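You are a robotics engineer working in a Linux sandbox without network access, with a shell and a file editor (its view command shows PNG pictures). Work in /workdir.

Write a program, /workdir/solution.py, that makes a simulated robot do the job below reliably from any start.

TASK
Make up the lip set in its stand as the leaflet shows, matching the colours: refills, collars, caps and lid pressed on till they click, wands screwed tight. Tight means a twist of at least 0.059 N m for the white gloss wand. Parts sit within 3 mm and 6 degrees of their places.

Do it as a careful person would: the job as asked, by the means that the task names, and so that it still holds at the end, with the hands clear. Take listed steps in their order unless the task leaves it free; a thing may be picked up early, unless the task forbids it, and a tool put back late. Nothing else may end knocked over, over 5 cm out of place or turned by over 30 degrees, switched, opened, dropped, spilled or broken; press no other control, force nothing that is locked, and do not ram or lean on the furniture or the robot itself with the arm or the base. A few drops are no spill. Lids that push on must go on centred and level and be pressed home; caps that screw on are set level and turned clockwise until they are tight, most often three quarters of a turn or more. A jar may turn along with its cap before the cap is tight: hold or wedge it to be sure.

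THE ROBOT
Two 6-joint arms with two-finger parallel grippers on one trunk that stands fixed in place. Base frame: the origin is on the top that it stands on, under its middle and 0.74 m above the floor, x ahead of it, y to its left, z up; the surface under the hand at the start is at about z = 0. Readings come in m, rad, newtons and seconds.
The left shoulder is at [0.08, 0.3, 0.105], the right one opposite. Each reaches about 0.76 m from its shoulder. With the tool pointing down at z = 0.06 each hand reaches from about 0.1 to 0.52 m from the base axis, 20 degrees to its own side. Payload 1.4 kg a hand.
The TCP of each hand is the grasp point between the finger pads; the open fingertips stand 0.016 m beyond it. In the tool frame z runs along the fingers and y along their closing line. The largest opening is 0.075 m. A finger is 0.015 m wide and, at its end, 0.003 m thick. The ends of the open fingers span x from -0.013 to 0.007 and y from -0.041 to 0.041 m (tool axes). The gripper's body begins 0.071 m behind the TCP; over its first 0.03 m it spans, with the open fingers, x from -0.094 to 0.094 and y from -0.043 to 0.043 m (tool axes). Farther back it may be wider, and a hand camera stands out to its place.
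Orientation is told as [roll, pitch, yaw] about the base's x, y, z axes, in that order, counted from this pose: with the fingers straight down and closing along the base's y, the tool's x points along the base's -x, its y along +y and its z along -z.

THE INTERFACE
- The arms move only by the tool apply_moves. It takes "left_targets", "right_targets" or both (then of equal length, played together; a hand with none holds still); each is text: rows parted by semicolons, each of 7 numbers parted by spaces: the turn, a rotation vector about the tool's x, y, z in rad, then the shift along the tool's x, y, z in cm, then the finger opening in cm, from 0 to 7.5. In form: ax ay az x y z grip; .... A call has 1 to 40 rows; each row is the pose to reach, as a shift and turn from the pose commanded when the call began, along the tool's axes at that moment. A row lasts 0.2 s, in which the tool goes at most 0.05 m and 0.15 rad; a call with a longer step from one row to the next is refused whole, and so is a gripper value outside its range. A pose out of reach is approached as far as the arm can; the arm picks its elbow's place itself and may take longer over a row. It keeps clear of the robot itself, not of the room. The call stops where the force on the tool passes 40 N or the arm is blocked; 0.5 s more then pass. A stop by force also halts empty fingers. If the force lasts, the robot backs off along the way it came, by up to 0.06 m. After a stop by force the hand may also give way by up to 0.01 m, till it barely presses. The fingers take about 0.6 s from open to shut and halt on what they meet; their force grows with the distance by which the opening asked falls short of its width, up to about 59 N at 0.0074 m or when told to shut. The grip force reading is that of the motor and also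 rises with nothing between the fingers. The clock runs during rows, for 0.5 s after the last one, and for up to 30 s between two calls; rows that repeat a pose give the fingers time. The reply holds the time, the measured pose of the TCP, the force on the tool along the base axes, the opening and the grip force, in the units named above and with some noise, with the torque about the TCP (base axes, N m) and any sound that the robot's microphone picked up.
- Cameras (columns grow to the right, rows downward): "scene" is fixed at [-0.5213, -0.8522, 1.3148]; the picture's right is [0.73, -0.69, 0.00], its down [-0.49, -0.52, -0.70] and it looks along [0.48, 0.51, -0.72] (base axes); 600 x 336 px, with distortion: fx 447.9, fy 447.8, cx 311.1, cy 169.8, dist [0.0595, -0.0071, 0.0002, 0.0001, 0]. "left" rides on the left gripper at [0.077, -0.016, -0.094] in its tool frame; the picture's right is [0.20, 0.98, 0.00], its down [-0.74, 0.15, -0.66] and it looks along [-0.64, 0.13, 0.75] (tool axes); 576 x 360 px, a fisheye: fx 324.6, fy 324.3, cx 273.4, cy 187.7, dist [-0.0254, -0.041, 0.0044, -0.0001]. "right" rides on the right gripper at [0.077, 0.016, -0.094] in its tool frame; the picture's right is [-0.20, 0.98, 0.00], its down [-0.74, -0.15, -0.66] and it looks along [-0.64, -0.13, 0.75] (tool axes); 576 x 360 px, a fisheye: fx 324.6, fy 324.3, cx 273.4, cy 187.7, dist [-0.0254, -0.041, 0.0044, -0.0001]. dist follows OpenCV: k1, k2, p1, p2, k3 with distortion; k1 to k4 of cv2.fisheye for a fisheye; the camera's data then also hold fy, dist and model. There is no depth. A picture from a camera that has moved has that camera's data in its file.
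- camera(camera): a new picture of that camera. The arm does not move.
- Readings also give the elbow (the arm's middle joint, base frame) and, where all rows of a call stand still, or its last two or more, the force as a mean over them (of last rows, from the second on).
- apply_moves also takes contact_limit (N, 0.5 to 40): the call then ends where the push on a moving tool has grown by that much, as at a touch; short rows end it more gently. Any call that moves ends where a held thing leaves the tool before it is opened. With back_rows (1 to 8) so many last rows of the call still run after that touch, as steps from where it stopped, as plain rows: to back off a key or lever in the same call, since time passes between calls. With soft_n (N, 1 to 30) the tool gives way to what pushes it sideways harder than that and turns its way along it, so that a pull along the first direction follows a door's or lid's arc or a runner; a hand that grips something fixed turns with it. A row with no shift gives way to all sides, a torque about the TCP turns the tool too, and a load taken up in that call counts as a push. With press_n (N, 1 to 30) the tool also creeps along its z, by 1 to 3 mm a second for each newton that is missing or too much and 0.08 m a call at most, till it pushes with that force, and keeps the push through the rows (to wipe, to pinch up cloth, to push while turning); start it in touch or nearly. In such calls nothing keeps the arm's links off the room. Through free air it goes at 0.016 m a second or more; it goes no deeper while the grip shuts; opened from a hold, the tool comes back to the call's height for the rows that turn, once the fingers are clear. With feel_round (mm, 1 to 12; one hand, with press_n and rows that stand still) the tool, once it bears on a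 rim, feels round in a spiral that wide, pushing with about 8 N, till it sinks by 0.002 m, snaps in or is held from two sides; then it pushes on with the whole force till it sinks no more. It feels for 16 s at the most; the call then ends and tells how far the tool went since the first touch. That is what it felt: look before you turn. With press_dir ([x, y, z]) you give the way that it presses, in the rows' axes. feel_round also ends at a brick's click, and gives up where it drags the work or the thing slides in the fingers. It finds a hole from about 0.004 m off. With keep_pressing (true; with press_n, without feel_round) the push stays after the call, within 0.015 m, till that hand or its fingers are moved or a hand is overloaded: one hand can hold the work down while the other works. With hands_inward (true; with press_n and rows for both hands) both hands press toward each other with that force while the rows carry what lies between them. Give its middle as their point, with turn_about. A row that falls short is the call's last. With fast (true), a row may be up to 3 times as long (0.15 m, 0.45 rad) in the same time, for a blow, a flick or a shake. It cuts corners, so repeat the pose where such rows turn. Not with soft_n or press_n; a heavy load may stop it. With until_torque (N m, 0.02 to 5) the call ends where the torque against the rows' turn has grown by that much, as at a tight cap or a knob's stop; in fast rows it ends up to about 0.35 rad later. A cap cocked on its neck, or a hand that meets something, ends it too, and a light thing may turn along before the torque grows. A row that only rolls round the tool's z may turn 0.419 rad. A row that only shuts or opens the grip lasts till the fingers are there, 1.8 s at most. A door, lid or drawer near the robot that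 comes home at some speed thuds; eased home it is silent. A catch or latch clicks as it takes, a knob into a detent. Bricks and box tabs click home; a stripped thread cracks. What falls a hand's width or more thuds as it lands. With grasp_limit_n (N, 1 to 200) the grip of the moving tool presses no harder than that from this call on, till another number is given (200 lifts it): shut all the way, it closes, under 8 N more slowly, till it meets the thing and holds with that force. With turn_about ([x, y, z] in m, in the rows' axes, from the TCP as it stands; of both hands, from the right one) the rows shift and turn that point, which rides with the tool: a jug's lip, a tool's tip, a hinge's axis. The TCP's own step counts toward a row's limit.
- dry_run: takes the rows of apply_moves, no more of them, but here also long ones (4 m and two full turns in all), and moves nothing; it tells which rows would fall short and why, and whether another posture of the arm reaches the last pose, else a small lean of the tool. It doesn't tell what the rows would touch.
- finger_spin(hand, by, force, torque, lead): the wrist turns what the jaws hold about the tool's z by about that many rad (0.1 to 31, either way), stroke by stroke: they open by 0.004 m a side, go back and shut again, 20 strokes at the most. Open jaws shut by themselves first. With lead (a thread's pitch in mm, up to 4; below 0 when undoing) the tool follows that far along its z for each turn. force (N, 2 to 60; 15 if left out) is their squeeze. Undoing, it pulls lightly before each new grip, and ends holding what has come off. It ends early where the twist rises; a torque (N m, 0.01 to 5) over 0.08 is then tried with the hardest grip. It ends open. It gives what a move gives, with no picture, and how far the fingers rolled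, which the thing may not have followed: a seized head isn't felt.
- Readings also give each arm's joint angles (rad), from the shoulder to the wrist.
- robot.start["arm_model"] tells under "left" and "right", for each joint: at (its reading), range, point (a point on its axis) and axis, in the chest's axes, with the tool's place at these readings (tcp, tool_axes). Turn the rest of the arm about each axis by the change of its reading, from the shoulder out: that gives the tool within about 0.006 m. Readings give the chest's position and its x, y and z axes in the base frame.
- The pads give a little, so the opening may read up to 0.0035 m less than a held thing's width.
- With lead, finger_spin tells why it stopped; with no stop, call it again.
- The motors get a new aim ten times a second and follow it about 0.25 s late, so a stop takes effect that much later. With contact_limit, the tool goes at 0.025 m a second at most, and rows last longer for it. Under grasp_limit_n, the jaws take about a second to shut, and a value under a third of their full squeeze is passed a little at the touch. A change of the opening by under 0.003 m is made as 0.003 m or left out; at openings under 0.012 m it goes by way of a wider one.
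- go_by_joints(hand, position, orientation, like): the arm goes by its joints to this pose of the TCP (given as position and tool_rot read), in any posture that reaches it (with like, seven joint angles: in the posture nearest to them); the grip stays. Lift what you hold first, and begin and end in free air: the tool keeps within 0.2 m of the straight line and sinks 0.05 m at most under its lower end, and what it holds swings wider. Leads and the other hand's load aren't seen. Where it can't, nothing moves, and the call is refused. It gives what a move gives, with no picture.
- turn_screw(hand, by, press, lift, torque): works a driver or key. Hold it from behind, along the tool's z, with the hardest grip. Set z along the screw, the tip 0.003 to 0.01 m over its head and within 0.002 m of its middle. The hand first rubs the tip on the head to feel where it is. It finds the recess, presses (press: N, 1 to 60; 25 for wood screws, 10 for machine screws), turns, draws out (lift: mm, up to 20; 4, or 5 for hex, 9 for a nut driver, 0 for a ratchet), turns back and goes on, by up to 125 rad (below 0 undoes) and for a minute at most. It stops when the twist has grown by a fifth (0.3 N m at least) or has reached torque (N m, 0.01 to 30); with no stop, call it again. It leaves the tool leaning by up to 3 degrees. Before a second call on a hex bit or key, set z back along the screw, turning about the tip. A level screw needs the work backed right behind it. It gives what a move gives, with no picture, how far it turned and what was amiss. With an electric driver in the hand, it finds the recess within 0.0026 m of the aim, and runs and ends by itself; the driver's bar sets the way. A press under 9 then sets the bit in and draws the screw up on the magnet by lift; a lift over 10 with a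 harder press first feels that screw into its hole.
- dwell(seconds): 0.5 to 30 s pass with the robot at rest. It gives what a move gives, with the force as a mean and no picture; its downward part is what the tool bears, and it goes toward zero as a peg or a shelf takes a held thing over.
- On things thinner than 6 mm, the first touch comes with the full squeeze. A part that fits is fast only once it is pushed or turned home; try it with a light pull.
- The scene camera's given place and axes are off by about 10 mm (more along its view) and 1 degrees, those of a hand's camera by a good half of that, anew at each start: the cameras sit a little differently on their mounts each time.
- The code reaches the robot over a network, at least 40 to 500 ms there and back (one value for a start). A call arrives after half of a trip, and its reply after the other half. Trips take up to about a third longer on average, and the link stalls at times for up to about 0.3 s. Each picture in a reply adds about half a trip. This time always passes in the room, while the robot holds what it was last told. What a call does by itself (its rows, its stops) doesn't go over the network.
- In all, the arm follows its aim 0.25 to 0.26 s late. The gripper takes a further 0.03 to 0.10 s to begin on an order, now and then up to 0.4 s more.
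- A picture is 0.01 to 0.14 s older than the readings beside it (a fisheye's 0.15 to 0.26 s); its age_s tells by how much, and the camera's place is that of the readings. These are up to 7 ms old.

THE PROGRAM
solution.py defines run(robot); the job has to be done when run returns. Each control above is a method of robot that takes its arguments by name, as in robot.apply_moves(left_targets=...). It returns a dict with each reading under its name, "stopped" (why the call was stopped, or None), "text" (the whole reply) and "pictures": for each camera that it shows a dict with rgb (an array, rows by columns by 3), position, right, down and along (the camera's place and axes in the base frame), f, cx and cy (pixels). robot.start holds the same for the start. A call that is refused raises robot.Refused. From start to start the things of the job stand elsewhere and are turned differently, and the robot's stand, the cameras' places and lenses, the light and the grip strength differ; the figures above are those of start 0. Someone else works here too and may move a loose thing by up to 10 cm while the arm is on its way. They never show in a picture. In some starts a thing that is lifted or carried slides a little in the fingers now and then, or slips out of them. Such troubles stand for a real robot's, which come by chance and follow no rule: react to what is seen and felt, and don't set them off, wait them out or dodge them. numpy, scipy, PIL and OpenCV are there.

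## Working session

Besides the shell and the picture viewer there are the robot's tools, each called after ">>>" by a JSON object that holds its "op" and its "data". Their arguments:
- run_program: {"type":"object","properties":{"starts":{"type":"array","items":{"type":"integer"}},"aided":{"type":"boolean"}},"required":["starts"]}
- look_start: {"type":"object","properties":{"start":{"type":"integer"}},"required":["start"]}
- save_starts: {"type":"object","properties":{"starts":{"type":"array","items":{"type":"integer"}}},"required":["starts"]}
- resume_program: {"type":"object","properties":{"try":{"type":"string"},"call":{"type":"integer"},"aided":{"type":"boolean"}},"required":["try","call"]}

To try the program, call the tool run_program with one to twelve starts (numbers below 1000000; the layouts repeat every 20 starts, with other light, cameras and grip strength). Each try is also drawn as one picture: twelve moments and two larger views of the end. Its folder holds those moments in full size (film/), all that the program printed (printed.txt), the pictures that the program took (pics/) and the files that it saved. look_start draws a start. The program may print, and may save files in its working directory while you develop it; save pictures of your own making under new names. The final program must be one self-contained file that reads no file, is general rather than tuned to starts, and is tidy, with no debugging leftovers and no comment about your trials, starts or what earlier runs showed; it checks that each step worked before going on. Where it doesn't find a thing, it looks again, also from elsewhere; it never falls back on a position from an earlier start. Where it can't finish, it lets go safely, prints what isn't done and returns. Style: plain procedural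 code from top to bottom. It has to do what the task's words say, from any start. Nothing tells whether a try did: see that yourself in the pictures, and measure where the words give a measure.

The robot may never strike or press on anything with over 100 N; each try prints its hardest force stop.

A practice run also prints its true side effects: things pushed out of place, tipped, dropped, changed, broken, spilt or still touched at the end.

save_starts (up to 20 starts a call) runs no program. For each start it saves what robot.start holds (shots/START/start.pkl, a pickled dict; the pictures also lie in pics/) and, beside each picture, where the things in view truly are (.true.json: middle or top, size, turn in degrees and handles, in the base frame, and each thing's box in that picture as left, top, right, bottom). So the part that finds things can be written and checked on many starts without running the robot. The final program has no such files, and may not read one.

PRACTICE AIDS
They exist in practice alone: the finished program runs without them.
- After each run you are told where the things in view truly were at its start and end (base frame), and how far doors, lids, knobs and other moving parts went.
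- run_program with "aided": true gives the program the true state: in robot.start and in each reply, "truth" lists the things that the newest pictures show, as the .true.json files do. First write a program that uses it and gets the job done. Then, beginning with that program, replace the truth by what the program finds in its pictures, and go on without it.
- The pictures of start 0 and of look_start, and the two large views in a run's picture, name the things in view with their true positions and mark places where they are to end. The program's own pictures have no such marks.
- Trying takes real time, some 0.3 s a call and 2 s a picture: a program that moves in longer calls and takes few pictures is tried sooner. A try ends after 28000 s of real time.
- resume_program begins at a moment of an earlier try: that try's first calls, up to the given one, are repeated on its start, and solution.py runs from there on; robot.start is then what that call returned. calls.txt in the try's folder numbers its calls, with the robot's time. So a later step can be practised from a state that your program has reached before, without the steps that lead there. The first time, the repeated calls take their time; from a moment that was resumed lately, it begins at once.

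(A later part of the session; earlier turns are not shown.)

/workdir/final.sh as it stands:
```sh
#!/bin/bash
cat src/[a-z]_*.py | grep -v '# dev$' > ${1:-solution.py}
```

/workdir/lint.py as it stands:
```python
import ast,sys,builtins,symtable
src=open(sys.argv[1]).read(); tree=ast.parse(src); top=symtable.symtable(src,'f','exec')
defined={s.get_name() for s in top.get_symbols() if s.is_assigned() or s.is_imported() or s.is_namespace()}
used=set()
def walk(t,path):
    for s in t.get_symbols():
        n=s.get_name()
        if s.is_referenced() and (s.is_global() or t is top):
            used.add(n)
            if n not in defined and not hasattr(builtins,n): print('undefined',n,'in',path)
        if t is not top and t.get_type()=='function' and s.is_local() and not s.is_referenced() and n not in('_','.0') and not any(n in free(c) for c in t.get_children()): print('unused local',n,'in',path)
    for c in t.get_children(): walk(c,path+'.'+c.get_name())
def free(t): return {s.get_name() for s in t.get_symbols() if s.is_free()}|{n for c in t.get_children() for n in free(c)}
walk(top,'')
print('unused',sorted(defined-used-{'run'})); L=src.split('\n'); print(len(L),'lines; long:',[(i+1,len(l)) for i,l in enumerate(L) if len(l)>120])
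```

```bash
cd /workdir && cat src/c_see.py
```

```text
# ---------------------------------------------------------------- shapes as the camera sees them

def dots(a, b, spacing):
    """Points along a straight edge, with its direction."""
    a, b = np.array(a, float), np.array(b, float)
    count = max(2, round(norm(b - a) / spacing))
    share = .5 + .92 * ((np.arange(count)[:, None] + .5) / count - .5)
    return np.hstack([(a + (b - a) * share) * MM, np.tile((b - a) / norm(b - a), (count, 1))])


def corners(x, y, half_x, half_y, z):
    return [(x + i * half_x, y + j * half_y, z) for i, j in ((-1, -1), (1, -1), (1, 1), (-1, 1))]


def outline(points, spacing):
    return np.vstack([dots(a, b, spacing) for a, b in zip(points, points[1:] + points[:1])])


def ring(radius, z):
    angle = np.linspace(0, 2 * np.pi, int(12 + 1.5 * radius), endpoint=False)
    cos, sin = np.cos(angle), np.sin(angle)
    return np.c_[radius * cos * MM, radius * sin * MM, np.full_like(cos, z * MM), -sin, cos, 0 * cos]


def fixed_edges(kind):
    edges, pieces = [], PIECES[kind]
    for i, (form, a, b, foot, top, _) in enumerate(pieces):
        if form == 'box':
            spacing = 6 if kind == 'stand' else 3.5
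            low, high = corners(0, 0, a, b, foot), corners(0, 0, a, b, top)
            edges.append(outline(high, spacing))
            if kind != 'stand':
                edges += [outline(low, spacing)] + [dots(p, q, 4) for p, q in zip(low, high)]
        else:
            if i == 0 or pieces[i - 1][2] != a:
                edges.append(ring(a, foot))
            if kind != 'refill' or i == 0:
                edges.append(ring(b, top))
    if kind in BORES:
        edges.append(ring(BORES[kind], pieces[-1][4]))
    if kind == 'stand':
        edges += [outline(corners(x, y, 9, 3, 30), 4) for x, y in MARKS]
    return np.vstack(edges)


def solids(kind):
    out = []
    for form, a, b, foot, top, _ in PIECES[kind]:
        if form == 'box':
            out.append(hull(np.array(corners(0, 0, a, b, foot) + corners(0, 0, a, b, top)) * MM))
        else:
            angle = np.arange(20) * np.pi / 10
            out.append(hull([np.array([r * np.cos(t), r * np.sin(t), z]) * MM
                             for t in angle for r, z in ((a, foot), (b, top))]))
    return out


EDGES = {kind: fixed_edges(kind) for kind in PIECES}
SOLIDS = {kind: solids(kind) for kind in PIECES}
RIMS = {colour: outline(corners(x, y, width / 2, width / 2, 30), 3.5) for colour, (x, y, width) in POCKETS.items()}

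# A finger's outline (mm): x, distance from its pad's plane, z. First the one on the camera's side.
FINGERS = np.array([[[3.6, .1, 16.2], [5.4, 2.3, 14.7], [5.3, 7.2, -12.6], [5.2, 24.6, -54.3],
                     [5.4, 24.5, -60.7], [-10.4, -.1, 14], [-54.1, 1, -46.6]],
                    [[4, .3, 15.8], [5.6, 2.4, 14.8], [5.7, 7.1, -12.4], [5.8, 22.5, -49.5],
                     [4.4, 23.9, -60.7], [-8.3, .3, 15.3], [-54.5, .6, -46.2]]])
FINGER_SOLIDS = [
    [[4, 0, 16.2], [5.5, 2.4, 15], [-9.4, 0, 15], [-9.4, 1.5, 14], [5.5, 0, -12.6], [5.5, 7.2, -12.6], [-29.5, 0, -12.6]],
    [[5.5, 0, -12.6], [5.5, 7.2, -12.6], [-29.5, 0, -12.6], [5.5, 24.6, -54], [5.5, 0, -75], [5.5, 24.6, -75],
     [-54.5, 0, -46.5], [-75, 0, -75], [-75, 20, -75]],
    [[-58, 0, -43], [-96, 0, -54], [-96, 24, -54], [-96, 0, -75], [-96, 24, -75], [-58, 0, -75]]]


def on_finger(points, sign, gap):
    return np.array(points, float) * [1, sign, 1] + [0, sign * gap / MM / 2, 0]


def finger_edges(arm):
    edges = []
    for finger, sign in zip(FINGERS, (-arm.side, arm.side)):
        p = on_finger(finger, sign, arm.gap)
        edges += [dots(p[a], p[b], spacing) for a, b, spacing in ((1, 2, 3), (2, 3, 3), (3, 4, 3), (5, 6, 5), (0, 5, 4))]
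    return np.vstack(edges)


def block(xs, ys, zs):
    return hull(np.array(list(product(xs, ys, zs))) * MM)


def gripper_solids(gap):
    fingers = [hull(on_finger(piece, sign, gap) * MM) for piece in FINGER_SOLIDS for sign in (-1, 1)]
    return fingers + [block((-96, 7), (-45, 45), (-64, -200))]


def edges_of(kind, eye):
    """Edge points and directions in a thing's own frame, with the outlines of round pieces as seen from eye."""
    edges, toward, away = [EDGES[kind]], np.arctan2(eye[1], eye[0]), np.hypot(eye[0], eye[1]) / MM
    for form, a, b, foot, top, _ in PIECES[kind]:
        if form == 'round':
            aside = np.arccos(np.clip((a + (b - a) / (top - foot) * (eye[2] / MM - foot)) / max(away, 1e-6), -1, 1))
            for t in (toward + aside, toward - aside):
                cos, sin = np.cos(t), np.sin(t)
                edges.append(dots((a * cos, a * sin, foot), (b * cos, b * sin, top), 2.5))
    if kind == 'stand':
        filled = [t.colour for t in world.things if t.parent is not None and t.parent.kind == 'stand']
        edges += [rim for colour, rim in RIMS.items() if colour not in filled]
    return np.vstack(edges)


# ---------------------------------------------------------------- pictures

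def take_picture(arm, shot=None):
    shot = shot or world.robot.camera(camera=arm.name)['pictures'][arm.name]
    rgb = cv2.GaussianBlur(shot['rgb'].astype(np.float32), (0, 0), .6)
    smooth = cv2.GaussianBlur(np.sqrt(rgb + 10), (0, 0), .8)
    du, dv = (cv2.Sobel(smooth, cv2.CV_32F, *order, ksize=3) for order in ((1, 0), (0, 1)))
    uu, uv, vv = (cv2.transform(a * b, np.ones((1, 3))) for a, b in ((du, du), (du, dv), (dv, dv)))
    scale = max(.5, 3 * float(np.sqrt(np.median((uu + vv)[::4, ::4]))))
    across = [np.sqrt(np.maximum(uu * np.float32(np.cos(t) ** 2) + uv * np.float32(np.sin(2 * t))
                                 + vv * np.float32(np.sin(t) ** 2), 0)) for t in np.arange(8) * np.pi / 8]
    sharp = [np.maximum(across[k] - across[k - 4], 0) for k in range(8)]
    sharp = [m / (m + 2 * scale) for m in sharp]
    wide = [cv2.GaussianBlur(m, (0, 0), 2) for m in sharp]
    grain = float(np.median(norm(rgb[::3, 2::3] - rgb[::3, :-2:3], axis=2)))
    return Bag(arm=arm, rgb=rgb, sharp=np.array(sharp), wide=np.array(wide), grain=max(grain, 1.5),
               focal=np.array([shot['f'], shot['fy']]), centre=np.array([shot['cx'], shot['cy']]),
               dist=np.array(shot['dist']), size=np.array(rgb.shape[1::-1]))


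def project(pic, points):
    off = np.maximum(np.hypot(points[..., 0], points[..., 1]), 1e-12)
    angle = np.minimum(np.arctan2(off, points[..., 2]), 1.3)
    bent = angle * (1 + angle ** 2 * np.polyval(pic.dist[::-1], angle ** 2))
    return points[..., :2] * (bent / off)[..., None] * pic.focal + pic.centre


def in_picture(pic, pixels, border=5):
    return (((pixels > border) & (pixels < pic.size - 1 - border)).all(-1)
            & (norm(pixels - pic.centre, axis=-1) < .94 * pic.focal[0]))


def sample(image, pixels):
    flat = pixels.astype(np.float32).reshape(len(pixels), -1, 2)
    out = cv2.remap(image, flat, None, cv2.INTER_LINEAR, borderMode=cv2.BORDER_REPLICATE)
    return out.reshape(pixels.shape[:-1] + image.shape[2:])


def screens(arm):
    """All that may hide something from the arm's camera: owner, frame (from the camera's), solids, bounding ball."""
    return [(None, mount_of(arm), gripper_solids(arm.gap), None)] + screens_of(world.things, camera_of(arm))


def screens_of(things, camera):
    out = []
    for thing in things:
        frame, top = inv(place_of(thing)) @ camera, PIECES[thing.kind][-1][4] * MM
        radius = np.hypot(top / 2, 1.42 * max(piece[1] for piece in PIECES[thing.kind]) * MM) + 2 * MM
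        out.append((thing, frame, SOLIDS[thing.kind], (mapped(inv(frame), (0, 0, top / 2)), radius)))
    return out


def in_sight(points, owner, blockers):
    """Which of a thing's points (camera frame) nothing hides."""
    clear = np.ones(len(points), bool)
    rays = points / norm(points, axis=1, keepdims=True)
    for thing, frame, pieces, ball in blockers:
        near = clear if ball is None else clear & (ball[0] @ ball[0] - (rays @ ball[0]) ** 2 < ball[1] ** 2)
        if near.any():
            margin = -.25 * MM if thing is owner else .8 * MM
            own = mapped(frame, points[near])
            clear[near] = ~np.any([hides(planes, frame[:3, 3], own, margin) for planes in pieces], axis=0)
    return clear


def seen_edges(pic, thing, blockers):
    """The edges of a thing that should show in the picture, in its own frame."""
    if thing.kind == 'arm':
        return finger_edges(thing)
    frame = inv(camera_of(pic.arm)) @ place_of(thing)
    edges = edges_of(thing.kind, inv(frame)[:3, 3])
    edges = edges[edges[:, 2] >= thing.sunk_to - 1e-6]
    edges = edges[in_picture(pic, project(pic, mapped(frame, edges[:, :3])))]
    return edges[in_sight(mapped(frame, edges[:, :3]), thing, blockers)]


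def drawn(pic, thing, edges):
    """Pixels and normals of edge points, and how the pixels move with the thing's twist before the camera."""
    frame = inv(camera_of(pic.arm)) @ place_of(thing)
    points = mapped(frame, edges[:, :3])
    pixels = project(pic, points)
    shift = np.stack([project(pic, points + step) - pixels for step in np.eye(3) * 1e-6], 2) / 1e-6
    along = np.einsum('nij,nj->ni', shift, edges[:, 3:] @ frame[:3, :3].T)
    normals = along[:, ::-1] * [1, -1] / np.maximum(norm(along, axis=1, keepdims=True), 1e-9)
    return pixels, normals, np.concatenate([np.cross(points[:, None], shift), shift], 2)


def find_edges(pic, pixels, normals, reach_px):
    """How far along its normal each point's edge lies, and a weight for its contrast."""
    steps = np.arange(-reach_px - 1.5, reach_px + 1.6, .5)
    centres = pixels[:, None] + normals[:, None] * steps[:, None]
    aside = normals[:, None, ::-1] * [1, -1]
    profile = sum(sample(pic.rgb, centres + k * aside) for k in (-1.5, 0, 1.5)) / 3
    slope = norm(profile[:, 3:] - profile[:, :-3], axis=2)
    steps = (steps[3:] + steps[:-3]) / 2
    peak = (slope[:, 1:-1] >= slope[:, :-2]) & (slope[:, 1:-1] > slope[:, 2:])
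    merit = peak * np.sqrt(slope[:, 1:-1]) * np.exp(-(steps[1:-1] / reach_px) ** 2)
    best, rows = merit.argmax(1) + 1, np.arange(len(pixels))
    before, top, after = (slope[rows, best + k] for k in (-1, 0, 1))
    offset = steps[best] + .25 * (before - after) / np.minimum(before - 2 * top + after, -1e-6)
    weight = np.clip((top - 1.2 * pic.grain) / (3 * pic.grain), 0, 1) * (merit.max(1) > 0) * in_picture(pic, pixels, 2)
    return np.where(weight > 0, offset, 0), weight


# ---------------------------------------------------------------- fitting the state to a picture

def edge_score(maps, pixels, normals):
    """Mean edge strength under sets of edge points (the last axis but one)."""
    facing = np.round(np.arctan2(normals[..., 1], normals[..., 0]) * 8 / np.pi).astype(int) % 8
    u = np.clip(pixels[..., 0] + .5, 0, maps.shape[2] - 1).astype(np.int32)
    v = np.clip(pixels[..., 1] + .5, 0, maps.shape[1] - 1).astype(np.int32)
    return maps[facing, v, u].mean(-1)


def search(pic, group, root, rounds):
    """Tries out the ways in which the picture of a group is most in doubt, and moves the state to the best.

    root is a square root of the state's covariance; what is left of it is returned.
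    """
    for _ in range(rounds):
        moves = motion_in_view(pic.arm, [thing for thing, _ in group])
        parts = [drawn(pic, thing, edges) for thing, edges in group]
        thin = slice(None, None, sum(len(edges) for _, edges in group) // 160 + 1)
        pixels, normals = (np.vstack([part[k] for part in parts])[thin] for k in (0, 1))
        flow = np.concatenate([part[2] @ (move @ root) for part, move in zip(parts, moves)])[thin]
        _, sizes, ways = np.linalg.svd(np.einsum('ni,nis->ns', normals, flow), full_matrices=False)
        sizes, ways = sizes[:3] / np.sqrt(len(pixels)), ways[:3]
        if sizes[0] < .6:
            break
        step = max(.9, np.prod(6.4 * np.maximum(sizes, .3)) ** (1 / 3) / 24)
        ticks = [np.arange(-int(3.2 * size / step), int(3.2 * size / step) + 1) * step / max(size, 1e-9) for size in sizes]
        tries = np.stack(np.meshgrid(*ticks), -1).reshape(-1, 3).astype(np.float32)
        shifts = (tries @ (flow @ ways.T).reshape(-1, 3).T.astype(np.float32)).reshape(len(tries), -1, 2)
        score = edge_score(pic.wide if sizes[0] > 2 else pic.sharp, pixels.astype(np.float32) + shifts, normals)
        best = tries[(score * (1 - .012 * (tries ** 2).sum(1))).argmax()]
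        world.x = world.x + root @ (best @ ways)
        root = root - (root @ ways.T) * (1 - np.minimum(1, max(step, .25 * sizes[0]) * .55 / np.maximum(sizes, 1e-9))) @ ways
    return root


def square_root(cov):
    values, vectors = np.linalg.eigh(cov)
    kept = values > 1e-14
    return vectors[:, kept] * np.sqrt(values[kept])


def refine(pic, group, prior, root, reach_px):
    """One pass of the filter's update from the edges near the drawn ones. Returns the covariance after it."""
    moves = motion_in_view(pic.arm, [thing for thing, _ in group])
    found = []
    for (thing, edges), move in zip(group, moves):
        pixels, normals, flow = drawn(pic, thing, edges)
        outward = pixels - pixels.mean(0)
        bias = np.c_[.15 * normals, .35 * (normals * outward).sum(1) / norm(outward, axis=1).mean()]
        found.append((thing, np.einsum('ni,nis->ns', normals, flow), move, bias, *find_edges(pic, pixels, normals, reach_px)))
    start = world.x
    for _ in range(3):
        grip, pull = np.eye(root.shape[1]), 0
        for thing, slopes, move, bias, offset, weight in found:
            left = offset - slopes @ (move @ (world.x - start))
            thing.support = np.mean((abs(left) < .9) * np.minimum(1, 2 * weight))
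            trust = weight / (1 + (left / (.3 * reach_px)) ** 2) ** 2 / .4 ** 2
            # All edges of one thing share a small bias in place and size, which their number does not average out.
            both = np.c_[slopes, bias, offset + slopes @ (move @ (start - prior))]
            sums = both.T @ (both * trust[:, None])
            sums -= sums[:, 6:9] @ np.linalg.solve(sums[6:9, 6:9] + np.eye(3), sums[6:9])
            lever = move @ root
            grip = grip + lever.T @ sums[:6, :6] @ lever
            pull = pull + lever.T @ sums[:6, 9]
        world.x = prior + root @ np.linalg.solve(grip, pull)
    return root @ np.linalg.solve(grip, root.T)


def visible_group(pic, things):
    blockers = screens(pic.arm)
    group = [(thing, seen_edges(pic, thing, blockers)) for thing in things]
    return [(thing, edges) for thing, edges in group if len(edges) >= (60 if thing.kind == 'stand' else 14)]


def fit(pic, things):
    """Corrects the state by a picture, noting the things that showed and those that should have but did not.

    Returns the share of the standing things' edges that were found.
    """
    prior, root, pic.missing = world.x.copy(), square_root(world.cov), []
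    group = visible_group(pic, things)
    standing = [each for each in group if not rides_on(each[0], pic.arm)]
    rest = search(pic, standing, root, 3) if standing else root
    for each in sorted(group, key=lambda each: -len(each[1])):
        rest = search(pic, [each], rest, 2)
    cov, group = world.cov, visible_group(pic, things)
    for reach_px in (3, 2, 2, 1.5):
        if not group:
            world.x, cov = prior, world.cov
            break
        cov = refine(pic, group, prior, root, reach_px)
        if reach_px == 2:
            pic.missing += [t for t, _ in group if t.kind != 'arm' and t.support < (.4 if t.kind == 'stand' else .25)]
            group = [each for each in group if not among(each[0], pic.missing)]
    world.cov, pic.shown = cov, [thing for thing, _ in group]
    return np.average([t.support for t, _ in standing], weights=[len(edges) for _, edges in standing]) if standing else 1.


def among(thing, things):
    return any(thing is other for other in things)


def look(arm):
    """Takes a picture and fits the state to it, with more doubt about the arm and its load if it fits badly."""
    pic, trials = take_picture(arm), []
    for thing in world.things:
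        if thing.parent is None:
            loosen(thing, [0, 0, .002, .00015, .00015, 0])
    things = [t for t in world.things if not any(rides_on(t, other) for other in world.arms if other is not arm)]
    x, cov = world.x, world.cov
    for doubt in (0, .012, .03):
        world.x, world.cov = x.copy(), cov.copy()
        unsettle(arm, doubt)
        if arm.held:
            loosen(arm.held, doubt * np.array([.3, 5, .3, .1, 0, .13]), pose(PAD))
        share = min(fit(pic, things), arm.held.support + .1 if arm.held else 1)
        trials.append((share - 8 * doubt, world.x, world.cov, pic.shown, pic.missing, [t.support for t in things]))
        if trials[-1][0] > .5:
            break
    _, world.x, world.cov, pic.shown, pic.missing, supports = max(trials, key=lambda trial: trial[0])
    pic.trials, pic.share = len(trials), max(trial[0] for trial in trials)  # dev
    for thing, support in zip(things, supports):
        thing.support = support
    return pic


def wake(robot):
    """Sets up the state and finds how the cameras sit on the hands from the fingers' outlines."""
    vars(world).update(robot=robot, x=np.zeros(0), cov=np.zeros((0, 0)), things=[], lost=[], back=np.inf, heard=0,
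                       dice=np.random.default_rng(0))
    world.arms = [new_arm('left', 1), new_arm('right', -1)]
    read(robot.start)
    for arm in world.arms:
        cut_adrift(arm)
        fit(take_picture(arm, robot.start['pictures'][arm.name]), [arm])
```

```bash
cd /workdir && cat src/d_plan.py src/e_find.py
```

```text
# ---------------------------------------------------------------- planning a grip

TILTS = np.arange(4, 41, 4) * DEG
TOO_COSTLY = 40


def things_of(kind):
    return [thing for thing in world.things if thing.kind == kind]


def grip_of(kind, tilt):
    """The tool's pose in the frame of a part that it grips at this tilt."""
    height = GRIPS[kind][0] * MM + .007 * np.sin(tilt) + .005 * np.cos(tilt)
    return hand_pose((0, 0, height), 0, tilt) @ pose(-PAD)


def open_width(kind):
    return (GRIPS[kind][1] + 14) * MM


def square_to(frame, yaw, kind):
    """An upright frame at the same place, turned to the yaw or, for a square part, as near to it as its faces allow."""
    return upright(frame[:3, 3], yaw + wrapped(yaw_of(frame) - yaw, np.pi / 2) * (kind in SQUARE))


def mouth_on(holder, thing):
    """The mouth that takes the thing, in the holder's frame."""
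    x, y, _ = POCKETS[thing.colour] if holder.kind == 'stand' else (0, 0, 0)
    return pose((x * MM, y * MM, FITS[thing.kind].mouth))


def low_side(arm, mouth, kind):
    """The side of a part that goes in first: toward the shoulder, for a square one the nearest corner."""
    angle = bearing(arm, mouth[:3, 3])
    if kind in SQUARE:
        angle += wrapped(yaw_of(mouth) + np.pi / 4 - angle, np.pi / 2)
    return -np.array([np.cos(angle), np.sin(angle), 0])


def leaning(frame, low, angle):
    """A frame tipped about its origin so that its side toward low sinks."""
    return pose(frame[:3, 3], Rotation.from_rotvec(np.cross((0, 0, angle), low)).as_matrix() @ frame[:3, :3])


def surroundings(arm, thing, holder, around):
    """What a hand that works on a thing has to keep clear of: its own solids, the things near, and points on them."""
    camera = block((63, 103), np.array([-20, 20]) - 16 * arm.side, (-121, -81))
    hand = gripper_solids(open_width(thing.kind)) + gripper_solids(GRIPS[thing.kind][1] * MM)[:-1] + [camera]
    near = [t for t in world.things if t is not thing and t.kind != 'stand' and not (holder and holder.kind != 'stand' and rides_on(t, holder))
            and norm(place_of(t)[:2, 3] - around[:2]) < .2]
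    points = [mapped(place_of(t), EDGES[t.kind][::2, :3]) for t in near] + [world.leaflet]
    return hand, near, np.vstack(points)


def pose_cost(arm, tools, target, hand, near, points):
    """How awkward it is to work on a target point through these poses of the tool, of which the first is the lowest."""
    rooms = [joint_room(joints_for(arm, tool)) for tool in tools]
    camera = tools[1] @ arm.mount
    if min(rooms) < .04 or (tools[0] @ arm.mount)[2, 3] < .058 or body_room(arm, tools[0]) < .008:
        return np.inf
    own = np.vstack([mapped(inv(tool), points) for tool in tools[:2]])
    own = own[(own[:, 2] < .03) & (abs(own[:, 1]) < .07)]
    clear = min((own @ planes[:, :3].T + planes[:, 3]).max(1).min(initial=1) for planes in hand)
    spots = mapped(inv(camera), target + np.array(corners(0, 0, .006, .006, 0)))
    hidden = 1 - in_sight(spots, None, screens_of(near, camera)).mean()
    askew = wrapped(yaw_of(tools[0]) - bearing(arm, target))
    return (max(0, .009 - clear) / .003) ** 2 + 4 * hidden + .7 * askew ** 2 + 8 * max(0, .15 - min(rooms))


def best_yaws(arm, thing, frame, holder, tilts):
    """For each tilt the cost and the best yaw of the hand to take a thing from a frame, or to fit it into a holder's mouth."""
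    kind, scene = thing.kind, surroundings(arm, thing, holder, frame[:3, 3])
    yaws = bearing(arm, frame[:3, 3]) + np.linspace(-1, 1, 11) * 100 * DEG
    places = {round(yaw_of(place), 3): place for place in (square_to(frame, yaw, kind) for yaw in yaws)}.values()
    out = []
    for tilt in tilts:
        options = []
        for place in places:
            if holder is None:
                stations = [place, place, raised(place, lift_of(thing))]
            else:
                fit = FITS[kind]
                stations = [raised(place, -fit.depth), leaning(place, low_side(arm, place, kind), fit.lean), raised(place, fit.over)]
            tools = [station @ grip_of(kind, tilt) for station in stations]
            options.append((pose_cost(arm, tools, frame[:3, 3] + [0, 0, thing.sunk_to * (holder is None)], *scene), yaw_of(place)))
        out.append(min(options))
    return np.array(out)


def lift_of(thing):
    """How far a thing has to rise to be free."""
    return thing.sunk_to + .008


def tilt_cost(tilt):
    return (tilt / (20 * DEG)) ** 3 + .3 * (tilt < 6 * DEG)


def best_move(arm, picks, puts):
    costs = picks[:, 0] + puts[:, 0] + tilt_cost(TILTS)
    best = costs.argmin()
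    return Bag(arm=arm, cost=costs[best], tilt=TILTS[best], pick_yaw=picks[best, 1], put_yaw=puts[best, 1], spot=None)


def free_spots():
    """Places where a part can be set down: where parts stood on the trays, and on the table between the trays."""
    parts = [t for t in world.things if t.kind != 'stand']
    spots = [np.r_[t.home[:2, 3], TRAY] for t in parts if t.kind not in ('wand', 'refill')]
    spots += [np.array([x, y, 0]) for x in np.arange(.18, .4, .04) for y in np.arange(-.16, .17, .04)
              if min(norm(t.home[:2, 3] - (x, y)) for t in parts) > .11]
    stand = inv(place_of(world.stand))
    return [spot for spot in spots if (abs(mapped(stand, spot)[:2]) > (.15, .095)).any()
            and all(norm(place_of(t)[:2, 3] - spot[:2]) > .05 for t in parts)]


def plan(thing, holder):
    """The best way to bring a thing to its holder; if that is awkward, the first leg by way of the other arm."""
    mouth = place_of(holder) @ mouth_on(holder, thing)
    picks = [best_yaws(arm, thing, place_of(thing), None, TILTS) for arm in world.arms]
    puts = [best_yaws(arm, thing, mouth, holder, TILTS) for arm in world.arms]
    best = min((best_move(*each) for each in zip(world.arms, picks, puts)), key=lambda move: move.cost)
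    if best.cost > 5 and thing.kind != 'wand':
        first, second = (int(np.argmin([best_move(None, each, np.zeros_like(each)).cost for each in ends])) for ends in (picks, puts))
        arms = world.arms[first], world.arms[second]
        for spot in sorted(free_spots(), key=lambda spot: sum(norm(spot - arm.shoulder) ** 4 for arm in arms))[:4]:
            there = [best_yaws(arm, thing, upright(spot, 0), None, TILTS) for arm in arms]
            move = best_move(arms[0], picks[first], there[0])
            move.cost += best_move(arms[1], there[1], puts[second]).cost + 2
            if move.cost < best.cost:
                best, best.spot = move, spot
    if best.cost > TOO_COSTLY:
        raise Setback(f'there is no room to handle the {label(thing)}')
    return best


def holder_for(kind, colour):
    return next(t for t in things_of(FITS[kind].holder) if t.kind == 'stand' or t.colour == colour)


def parts_on(parent, kind, colour):
    return [t for t in things_of(kind) if t.parent is parent and (kind not in COLOURS or t.colour == colour)]


def fitted(kind, colour):
    """The part of a kind that sits at the pocket of a colour, if there is one."""
    return next(iter(parts_on(holder_for(kind, colour), kind, colour)), None)


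def part_for(kind, colour):
    """A loose part for the pocket of a colour; like parts are taken from left to right."""
    return min(parts_on(None, kind, colour), key=lambda t: (t.failures, -t.home[1, 3]))


# ---------------------------------------------------------------- finding things

# Colours as logarithms: red over green, blue over green, and green over the picture's mean.
TONES = {'gold': (.22, -.52, -.1), 'white': (.05, -.05, .25), 'tray': (-.04, .06, -.55), 'green': (-.21, -.2, .06),
         'pink': (.59, .23, -.5), 'purple': (.54, .6, -1.15), 'red': (1.15, .16, -1.3), 'orange': (.64, -.48, -.57),
         'brown': (.4, -.11, -.94), 'teal': (-.86, 0, -.3), 'stone': (.05, -.04, .7), 'wood': (.13, -.25, .2)}
# The share of a thing's edges that has to show for it to count as found.
ENOUGH = {'stand': .7, 'pot': .55, 'cap': .72, 'lid': .68, 'case': .63, 'tube': .6, 'wand': .72, 'refill': .58, 'collar': .72}
# How far from the camera things are sought, and how far from its last place a lost one is sought first.
RANGE, ROAM = .38, .2
# Parts that wait in a holder: the height of their foot over the tray, and how much of them it hides.
RACKED = {'wand': (.006, .043), 'refill': (0, .008)}
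# Viewpoints, as lookout takes them. The first one shows the stand.
VIEWS = np.array([(.3, 55, 0), (.25, 40, -35), (.2, -5, 35), (.25, 25, 0), (.25, 25, -35),
                  (.16, 10, 35), (.25, -20, 70), (.25, 10, -35), (.25, 40, 0), (.3, 10, -70)])


def tones_of(pic):
    logs = np.log(pic.rgb + 8)
    return np.dstack([logs[..., 0] - logs[..., 1], logs[..., 2] - logs[..., 1], logs[..., 1] - np.log(pic.rgb[..., 1].mean() + 8)])


def likeness(tones, colour):
    spread = (.2 + .24 * abs(TONES[colour][0]), .15 if colour == 'white' else .21, 1.3 if colour in ('gold', 'tray') else .7)
    return (1 / (1 + (((tones - TONES[colour]) / spread) ** 2).sum(-1) ** 2)).astype(np.float32)


def facing(feet, camera):
    """Axes at each point, x toward the camera and z up."""
    toward = (camera[:3, 3] - feet) * (1, 1, 0)
    toward /= norm(toward, axis=1, keepdims=True)
    return np.stack([toward, np.cross(UP, toward), np.broadcast_to(UP, toward.shape)], 1)


def body_tone(pic, thing):
    """The tone of a coloured part, or None if too little of it shows."""
    camera, foot = camera_of(pic.arm), place_of(thing)[:3, 3]
    points = mapped(inv(camera), foot + colour_points(thing)['own'][0] @ facing(foot[None], camera)[0])
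    pixels = project(pic, points)
    pixels = pixels[in_picture(pic, pixels) & in_sight(points, None, [each for each in screens(pic.arm) if each[0] is not thing])]
    return np.median(sample(tones_of(pic), pixels), 0) if len(pixels) > 5 else None


def rays_of(pic, pixels):
    flat = (pixels - pic.centre) / pic.focal
    off, angles = np.maximum(norm(flat, axis=-1, keepdims=True), 1e-9), np.linspace(0, 1.3, 131)
    angle = np.interp(off, angles * (1 + angles ** 2 * np.polyval(pic.dist[::-1], angles ** 2)), angles)
    return np.concatenate([flat / off * np.sin(angle), np.cos(angle)], -1)


def unexplained(pic):
    """A map of the pixels that show neither the fingers nor a known thing."""
    pixels = np.stack(np.meshgrid(np.arange(1, pic.size[0], 3), np.arange(1, pic.size[1], 3)), -1)
    free = in_sight(rays_of(pic, pixels).reshape(-1, 3), None, screens(pic.arm)).reshape(pixels.shape[:2])
    free = cv2.erode((free & in_picture(pic, pixels, 1)).astype(np.float32), np.ones((2, 2)))
    return cv2.resize(free, tuple(pic.size), interpolation=cv2.INTER_NEAREST)


def table_grid(step):
    return np.stack(np.meshgrid(np.arange(.06, .58, step), np.arange(-.62, .56, step), indexing='ij'), -1)


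def stand_guesses(pic, free):
    """The places where the picture, seen from above, best matches the stand's top with its pockets."""
    step, grid = .004, table_grid(.004)
    pixels = project(pic, mapped(inv(camera_of(pic.arm)), np.dstack([grid, np.full(grid.shape[:2], top_of('stand'))])))
    bright = sample((2 * likeness(tones_of(pic), 'stone') - 1) * free, pixels) * in_picture(pic, pixels)
    around = np.stack(np.meshgrid(*[np.arange(-36, 37) * step / MM] * 2, indexing='ij'), -1)
    guesses = []
    for yaw in np.arange(0, 360, 6) * DEG:
        own = around @ about(2, yaw)[:2, :2]
        beyond = (abs(own) - PIECES['stand'][0][1:3]).max(2)
        template = np.where(beyond < 0, 1., -1. * (beyond < 24))
        for x, y, width in POCKETS.values():
            template[abs(own - (x, y)).max(2) < width / 2] = -2.
        match = cv2.filter2D(bright.astype(np.float32), -1, (template / abs(template).sum()).astype(np.float32))
        guesses.append((match.max(), upright((*grid.reshape(-1, 2)[match.argmax()], 0), yaw)))
    best = max(guesses, key=lambda guess: guess[0])[1]
    return [best, best @ upright((0, 0, 0), np.pi)]


def colour_points(thing):
    """By colour, points on the side of a part that faces along x, and points just beside it."""
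    out = {}
    for form, a, b, foot, top, colour in PIECES[thing.kind]:
        if colour != 'grey' and top * MM > RACKED.get(thing.kind, (0, 0))[1] + .002:
            on, beside = out.setdefault(colour, ([], []))
            for share in (.2, .5, .8):
                radius, z = a + (b - a) * share * (form == 'round'), foot + (top - foot) * share
                on += [(radius * np.cos(turn), radius * np.sin(turn), z) for turn in (-.7, 0, .7)]
                beside += [(0, side * (radius * (1.4 if form == 'box' else 1) + 3.5), z) for side in (-1, 1)]
            if foot == 0:
                beside += [(1.4 * a + 4, y * a, 0) for y in (-.5, .5)]
    radius = PIECES[thing.kind][-1][2]
    if thing.kind in ('collar', 'cap', 'lid', 'wand'):
        on += [(radius * .85 * np.cos(turn), radius * .85 * np.sin(turn), top) for turn in np.arange(8) * np.pi / 4]
    beside += [(-radius - 4, y * radius, top + 1) for y in (-.5, .5)]
    return {colour: [np.array(points) * MM for points in both] for colour, both in out.items()}


def colour_match(pic, thing, feet, maps, free):
    """How well the colours on and beside a part that stood at each of these points match the picture."""
    camera, shares = camera_of(pic.arm), []
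    axes = facing(feet, camera)
    for colour, both in colour_points(thing).items():
        on, beside = (project(pic, mapped(inv(camera), feet[:, None] + points @ axes)) for points in both)
        shown = np.maximum(sample(free, on).sum(1), .8 * on.shape[1])
        shares.append(sample(maps[colour], on).sum(1) / shown - .8 * sample(maps[colour], beside).mean(1))
    radius = 1.4 * PIECES[thing.kind][-(thing.kind == 'wand')][1] * MM + .008
    around = [(radius * np.cos(turn), radius * np.sin(turn), thing.sunk_to * .8) for turn in np.linspace(-1.2, 1.2, 5)]
    ground = maps['tray'] if thing.kind == 'wand' else np.maximum(maps['tray'], maps['wood'])
    return np.mean(shares[:1] + shares, 0) * sample(ground, project(pic, mapped(inv(camera), feet[:, None] + around @ axes))).mean(1)


def part_guesses(pic, thing, maps, free, roam):
    """The points on the table, within roam of where the part was, at which the colours match it best."""
    grid, camera = table_grid(.003), camera_of(pic.arm)
    feet = np.dstack([grid, np.full(grid.shape[:2], TRAY + RACKED.get(thing.kind, (0, 0))[0])])
    colour, (on, _) = next(iter(colour_points(thing).items()))
    middles = project(pic, mapped(inv(camera), feet + on[:, 2].mean() * UP))
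    likely = (sample(cv2.dilate(maps[colour], np.ones((7, 7))), middles) > .55) & in_picture(pic, middles, 10)
    likely &= (norm(grid - camera[:2, 3], axis=2) < RANGE) & (grid[..., 0] < world.back)
    if thing.home is not None:
        likely &= norm(grid - thing.local[:2, 3], axis=2) < roam
    score = np.zeros(likely.shape, np.float32)
    if likely.any():
        score[likely] = colour_match(pic, thing, feet[likely], maps, free)
    peaks = (score > .25) & (score == cv2.dilate(score, np.ones((11, 11))))
    return feet[peaks][np.argsort(-score[peaks])[:8]]


def sighted(pic, thing):
    """Counts a sighting of a thing on the table and notes its tone."""
    thing.sightings += 1
    tone = body_tone(pic, thing) if thing.kind in COLOURS else None
    if tone is not None:
        thing.tones.append(tone)


def sort_colours(kind):
    """Shares out the colours among the loose parts of a kind as their tones match best."""
    parts = [t for t in world.things + world.lost if t.kind == kind and t.parent is None]

    def misfit(colours):
        return sum(norm((np.median(t.tones, 0) - TONES[colour]) / (.3, .12, .6)) ** 2 for t, colour in zip(parts, colours) if t.tones)

    for thing, colour in zip(parts, min(permutations([t.colour for t in parts]), key=misfit)):
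        thing.colour = colour


def turned_wrong(pic, thing):
    """Whether a square part would fit the picture clearly better at another yaw."""
    blockers, scores = screens(pic.arm), []
    for turn in np.array([0, 15, 22, 30, 37, 45, 53, 60, 68, 75]) * DEG:
        twin = Bag(**{**vars(thing), 'local': local_of(thing) @ upright((0, 0, 0), turn) @ inv(twist(world.x[thing.slots]))})
        edges = seen_edges(pic, twin, screens_of([twin], camera_of(pic.arm)) + [each for each in blockers if each[0] is not thing])
        scores.append(edge_score(pic.sharp, *drawn(pic, twin, edges)[:2]) if len(edges) > 30 else 0)
    return max(scores) > 1.12 * scores[0] > 0


def admit(pic, thing, places, doubt):
    """Fits a lost thing to the picture's edges near the best of some places, and keeps it there if they bear it out."""
    before, trials = (world.x.copy(), world.cov.copy(), thing.local), []
    riders = [t for t in world.lost if rides_on(t, thing)]
    world.things += riders
    nearby = np.zeros((len(world.x), 5))
    nearby[thing.slots][:5] = np.diag(doubt)
    for place in places:
        attach(thing, None, place, [0, 0, .3, .05, .05, .0005 if thing.home is None or thing.kind == 'stand' else .004])
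        group = visible_group(pic, [thing])
        if group:
            search(pic, group, nearby, 3)
            trials.append((edge_score(pic.sharp, *drawn(pic, *group[0])[:2]), place, world.x.copy()))
    thing.support = 0
    if trials:
        _, thing.local, world.x = max(trials, key=lambda trial: trial[0])
        prior, root = world.x.copy(), square_root(world.cov)
        prior[thing.slots] = 0
        for reach_px in (3, 2, 2, 1.5):
            group = visible_group(pic, [thing])
            if group:
                world.cov = refine(pic, group, prior, root, reach_px)
        whole = seen_edges(pic, thing, screens_of([thing], camera_of(pic.arm)))
        thing.support *= min(1, sum(len(edges) for _, edges in group) / (.7 * len(whole) + 1))
    if thing.support < ENOUGH[thing.kind]:
        world.x, world.cov, thing.local = before
        del world.things[-len(riders):]
        return False
    world.lost = [t for t in world.lost if not among(t, riders)]
    sighted(pic, thing)
    return True


def lose(thing):
    """Notes that a thing on the table is not where it was, nor what it carries."""
    thing.local, thing.sightings, thing.tones = local_of(thing), 0, []
    world.x[thing.slots] = 0
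    world.lost += [t for t in world.things if rides_on(t, thing)]
    world.things = [t for t in world.things if not rides_on(t, thing)]


def discover(pic, roam=ROAM):
    """Looks through a picture for the things whose places are not known, the plainest kinds first."""
    free, tones, maps = unexplained(pic), tones_of(pic), {}
    for kind in ENOUGH:
        wanted = [t for t in world.lost if t.kind == kind and t.parent is None]
        if wanted and kind == 'stand':
            if admit(pic, wanted[0], stand_guesses(pic, free), [.03, .03, .04, .004, .004]):
                free = unexplained(pic)
            continue
        for thing in wanted:
            maps = maps or {colour: likeness(tones, colour) for colour in TONES}
            maps['own'] = np.max([maps[colour] for colour in COLOURS.get(kind, ['gold'])], 0)
            thing.sunk_to = RACKED.get(kind, (0, 0))[1]
            yaws = np.arange(5 if kind in SQUARE else 1) * np.pi / 10
            for foot in part_guesses(pic, thing, {colour: each * free for colour, each in maps.items()}, free, roam):
                if admit(pic, thing, [upright(foot, yaw) for yaw in yaws], [.02, .02, .1 * (kind in SQUARE), .002, .002]):
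                    free = unexplained(pic)
                    break


def astray(pic, thing):
    """Whether a picture shows that a thing on the table does not stand as thought."""
    return among(thing, pic.missing) or (thing.kind in SQUARE and turned_wrong(pic, thing))


def take_stock(pic, roam):
    """Counts the things that a picture bears out, gives up those that it doesn't, and looks for the lost ones."""
    for thing in pic.shown + pic.missing:
        if thing.parent is None and norm((place_of(thing) - camera_of(pic.arm))[:2, 3]) < RANGE:
            if astray(pic, thing) or (thing.sightings < 2 and thing.support < .4):
                lose(thing)
            elif thing.support > .75 * ENOUGH[thing.kind]:
                sighted(pic, thing)
    discover(pic, roam)
    for kind in COLOURS:
        sort_colours(kind)
    # The leaflet stands just behind the row of caps and wands; what seems to be beyond that is printed on it.
    row = [place_of(t)[0, 3] for t in things_of('cap') + things_of('wand') if t.home is None]
    if len(row) > 2:
        world.back = np.median(row) + .065
    for thing in [t for t in world.things if t.home is None and place_of(t)[0, 3] > world.back]:
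        lose(thing)


def unsure():
    return [thing for thing in world.things + world.lost if thing.sightings < 2]


def look_around():
    """Looks from one viewpoint after another, first near where things were, till every thing has been seen twice."""
    for shift, roam in ((0, ROAM), (world.dice.uniform((0, -15, -20), (.015, 15, 20)), np.inf)):
        views = [(arm, lookout(arm, *view)) for half in np.split(VIEWS + shift, 2) for arm in world.arms for view in half]
        places = [place_of(t)[:2, 3] for t in unsure() if t.sightings or t.home is not None]
        if places:
            views.sort(key=lambda each: norm(mapped(each[1], (-.07, 0, .1))[:2] - places, axis=1).min())
        for arm, tool in views:
            if not unsure():
                return
            park(other_arm(arm))
            travel(arm, tool)
            take_stock(look(arm), roam)
            note('view', arm.name, tool[:3, 3], 'known', len(world.things), 'unsure', [label(t) for t in unsure()][:4])  # dev
    if unsure():
        raise Setback('not found: ' + ', '.join(map(label, unsure())))


def list_things():
    for kind in PIECES:
        for colour in COLOURS.get(kind, [PIECES[kind][0][5]] * (1 if kind in ('stand', 'lid') else 3)):
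            world.lost.append(Bag(kind=kind, colour=colour, slots=new_slots(np.zeros(6)), parent=None, local=np.eye(4),
                                  home=None, sunk_to=0., support=0., sightings=0, alarms=0, failures=0,
                                  tones=[], twists=[]))
    world.stand = world.lost[0]


def note_homes():
    """Notes where the things stood at first, and points on the leaflet that leans back behind them."""
    for thing in world.things:
        thing.home = place_of(thing)
    middle = np.mean([t.home[1, 3] for t in things_of('cap') + things_of('wand')])
    world.leaflet = np.array([(world.back + .01 + .55 * z, middle + y, z)
                              for z in np.arange(0, .2, .02) for y in np.arange(-.24, .25, .02)])


def watch(arm, spot):
    """Looks, and gives up the step if a thing near a spot is not where it was."""
    pic = look(arm)
    near = [t for t in pic.shown + pic.missing if t.parent is None and norm(place_of(t)[:2, 3] - spot[:2]) < .16]
    moved = [t for t in near if (t.kind == 'stand' or t.alarms < 3) and astray(pic, t)]
    for thing in moved:
        thing.alarms += 1
        lose(thing)
    if moved:
        discover(pic)
        raise Setback(f'the {label(moved[0])} is not where it was')
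    return pic


def approach(arm, goal):
    """Travels to the pose that a function gives, with a look at that place before going down."""
    tool = goal()
    back = (cruise(arm) - tool[2, 3]) / -tool[2, 2]
    if back > .02:
        travel(arm, reachable_pose(arm, mapped(tool, (0, 0, -back)), yaw_of(tool), tilt_of(tool)))
        watch(arm, tool[:3, 3])
    travel(arm, goal())
```

```bash
cd /workdir && ./final.sh && python lint.py solution.py | head -50; grep -n "note(\|checkpoint\|versus\|truth" solution.py; wc -l solution.py
```

```text
unused local height in .travel
unused local x in .corners
unused local y in .corners
unused local half_x in .corners
unused local half_y in .corners
unused local z in .corners
unused local spacing in .outline
unused local p in .finger_edges
unused local gap in .gripper_solids
unused local filled in .edges_of
unused local uv in .take_picture
unused local scale in .take_picture
unused local across in .take_picture
unused local margin in .in_sight
unused local own in .in_sight
unused local k in .search.genexpr
unused local blockers in .visible_group
unused local kind in .things_of
unused local holder in .surroundings
unused local around in .surroundings
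unused local points in .pose_cost
unused local tilt in .best_yaws
unused local stand in .free_spots
unused local mouth in .plan
unused local parent in .parts_on
unused local colour in .parts_on
unused local on in .colour_points
unused local beside in .colour_points
unused local radius in .colour_points
unused local z in .colour_points
unused local radius in .colour_match
unused local kind in .sort_colours
unused local tones in .discover
unused local foot in .discover
unused local middle in .note_homes
unused local spot in .watch
unused local length in .slip_in
unused local way in .slip_in
unused local caught in .slip_in
unused ['fixed_edges', 'solids']
1723 lines; long: [(472, 121), (563, 122), (577, 121), (735, 123), (741, 125), (759, 126), (805, 122), (894, 143), (916, 127), (928, 133), (930, 131), (968, 134), (1006, 126), (1018, 131), (1022, 125), (1038, 130), (1110, 133), (1143, 134), (1153, 125), (1154, 131), (1215, 122), (1251, 122)]
1722 solution.py
```

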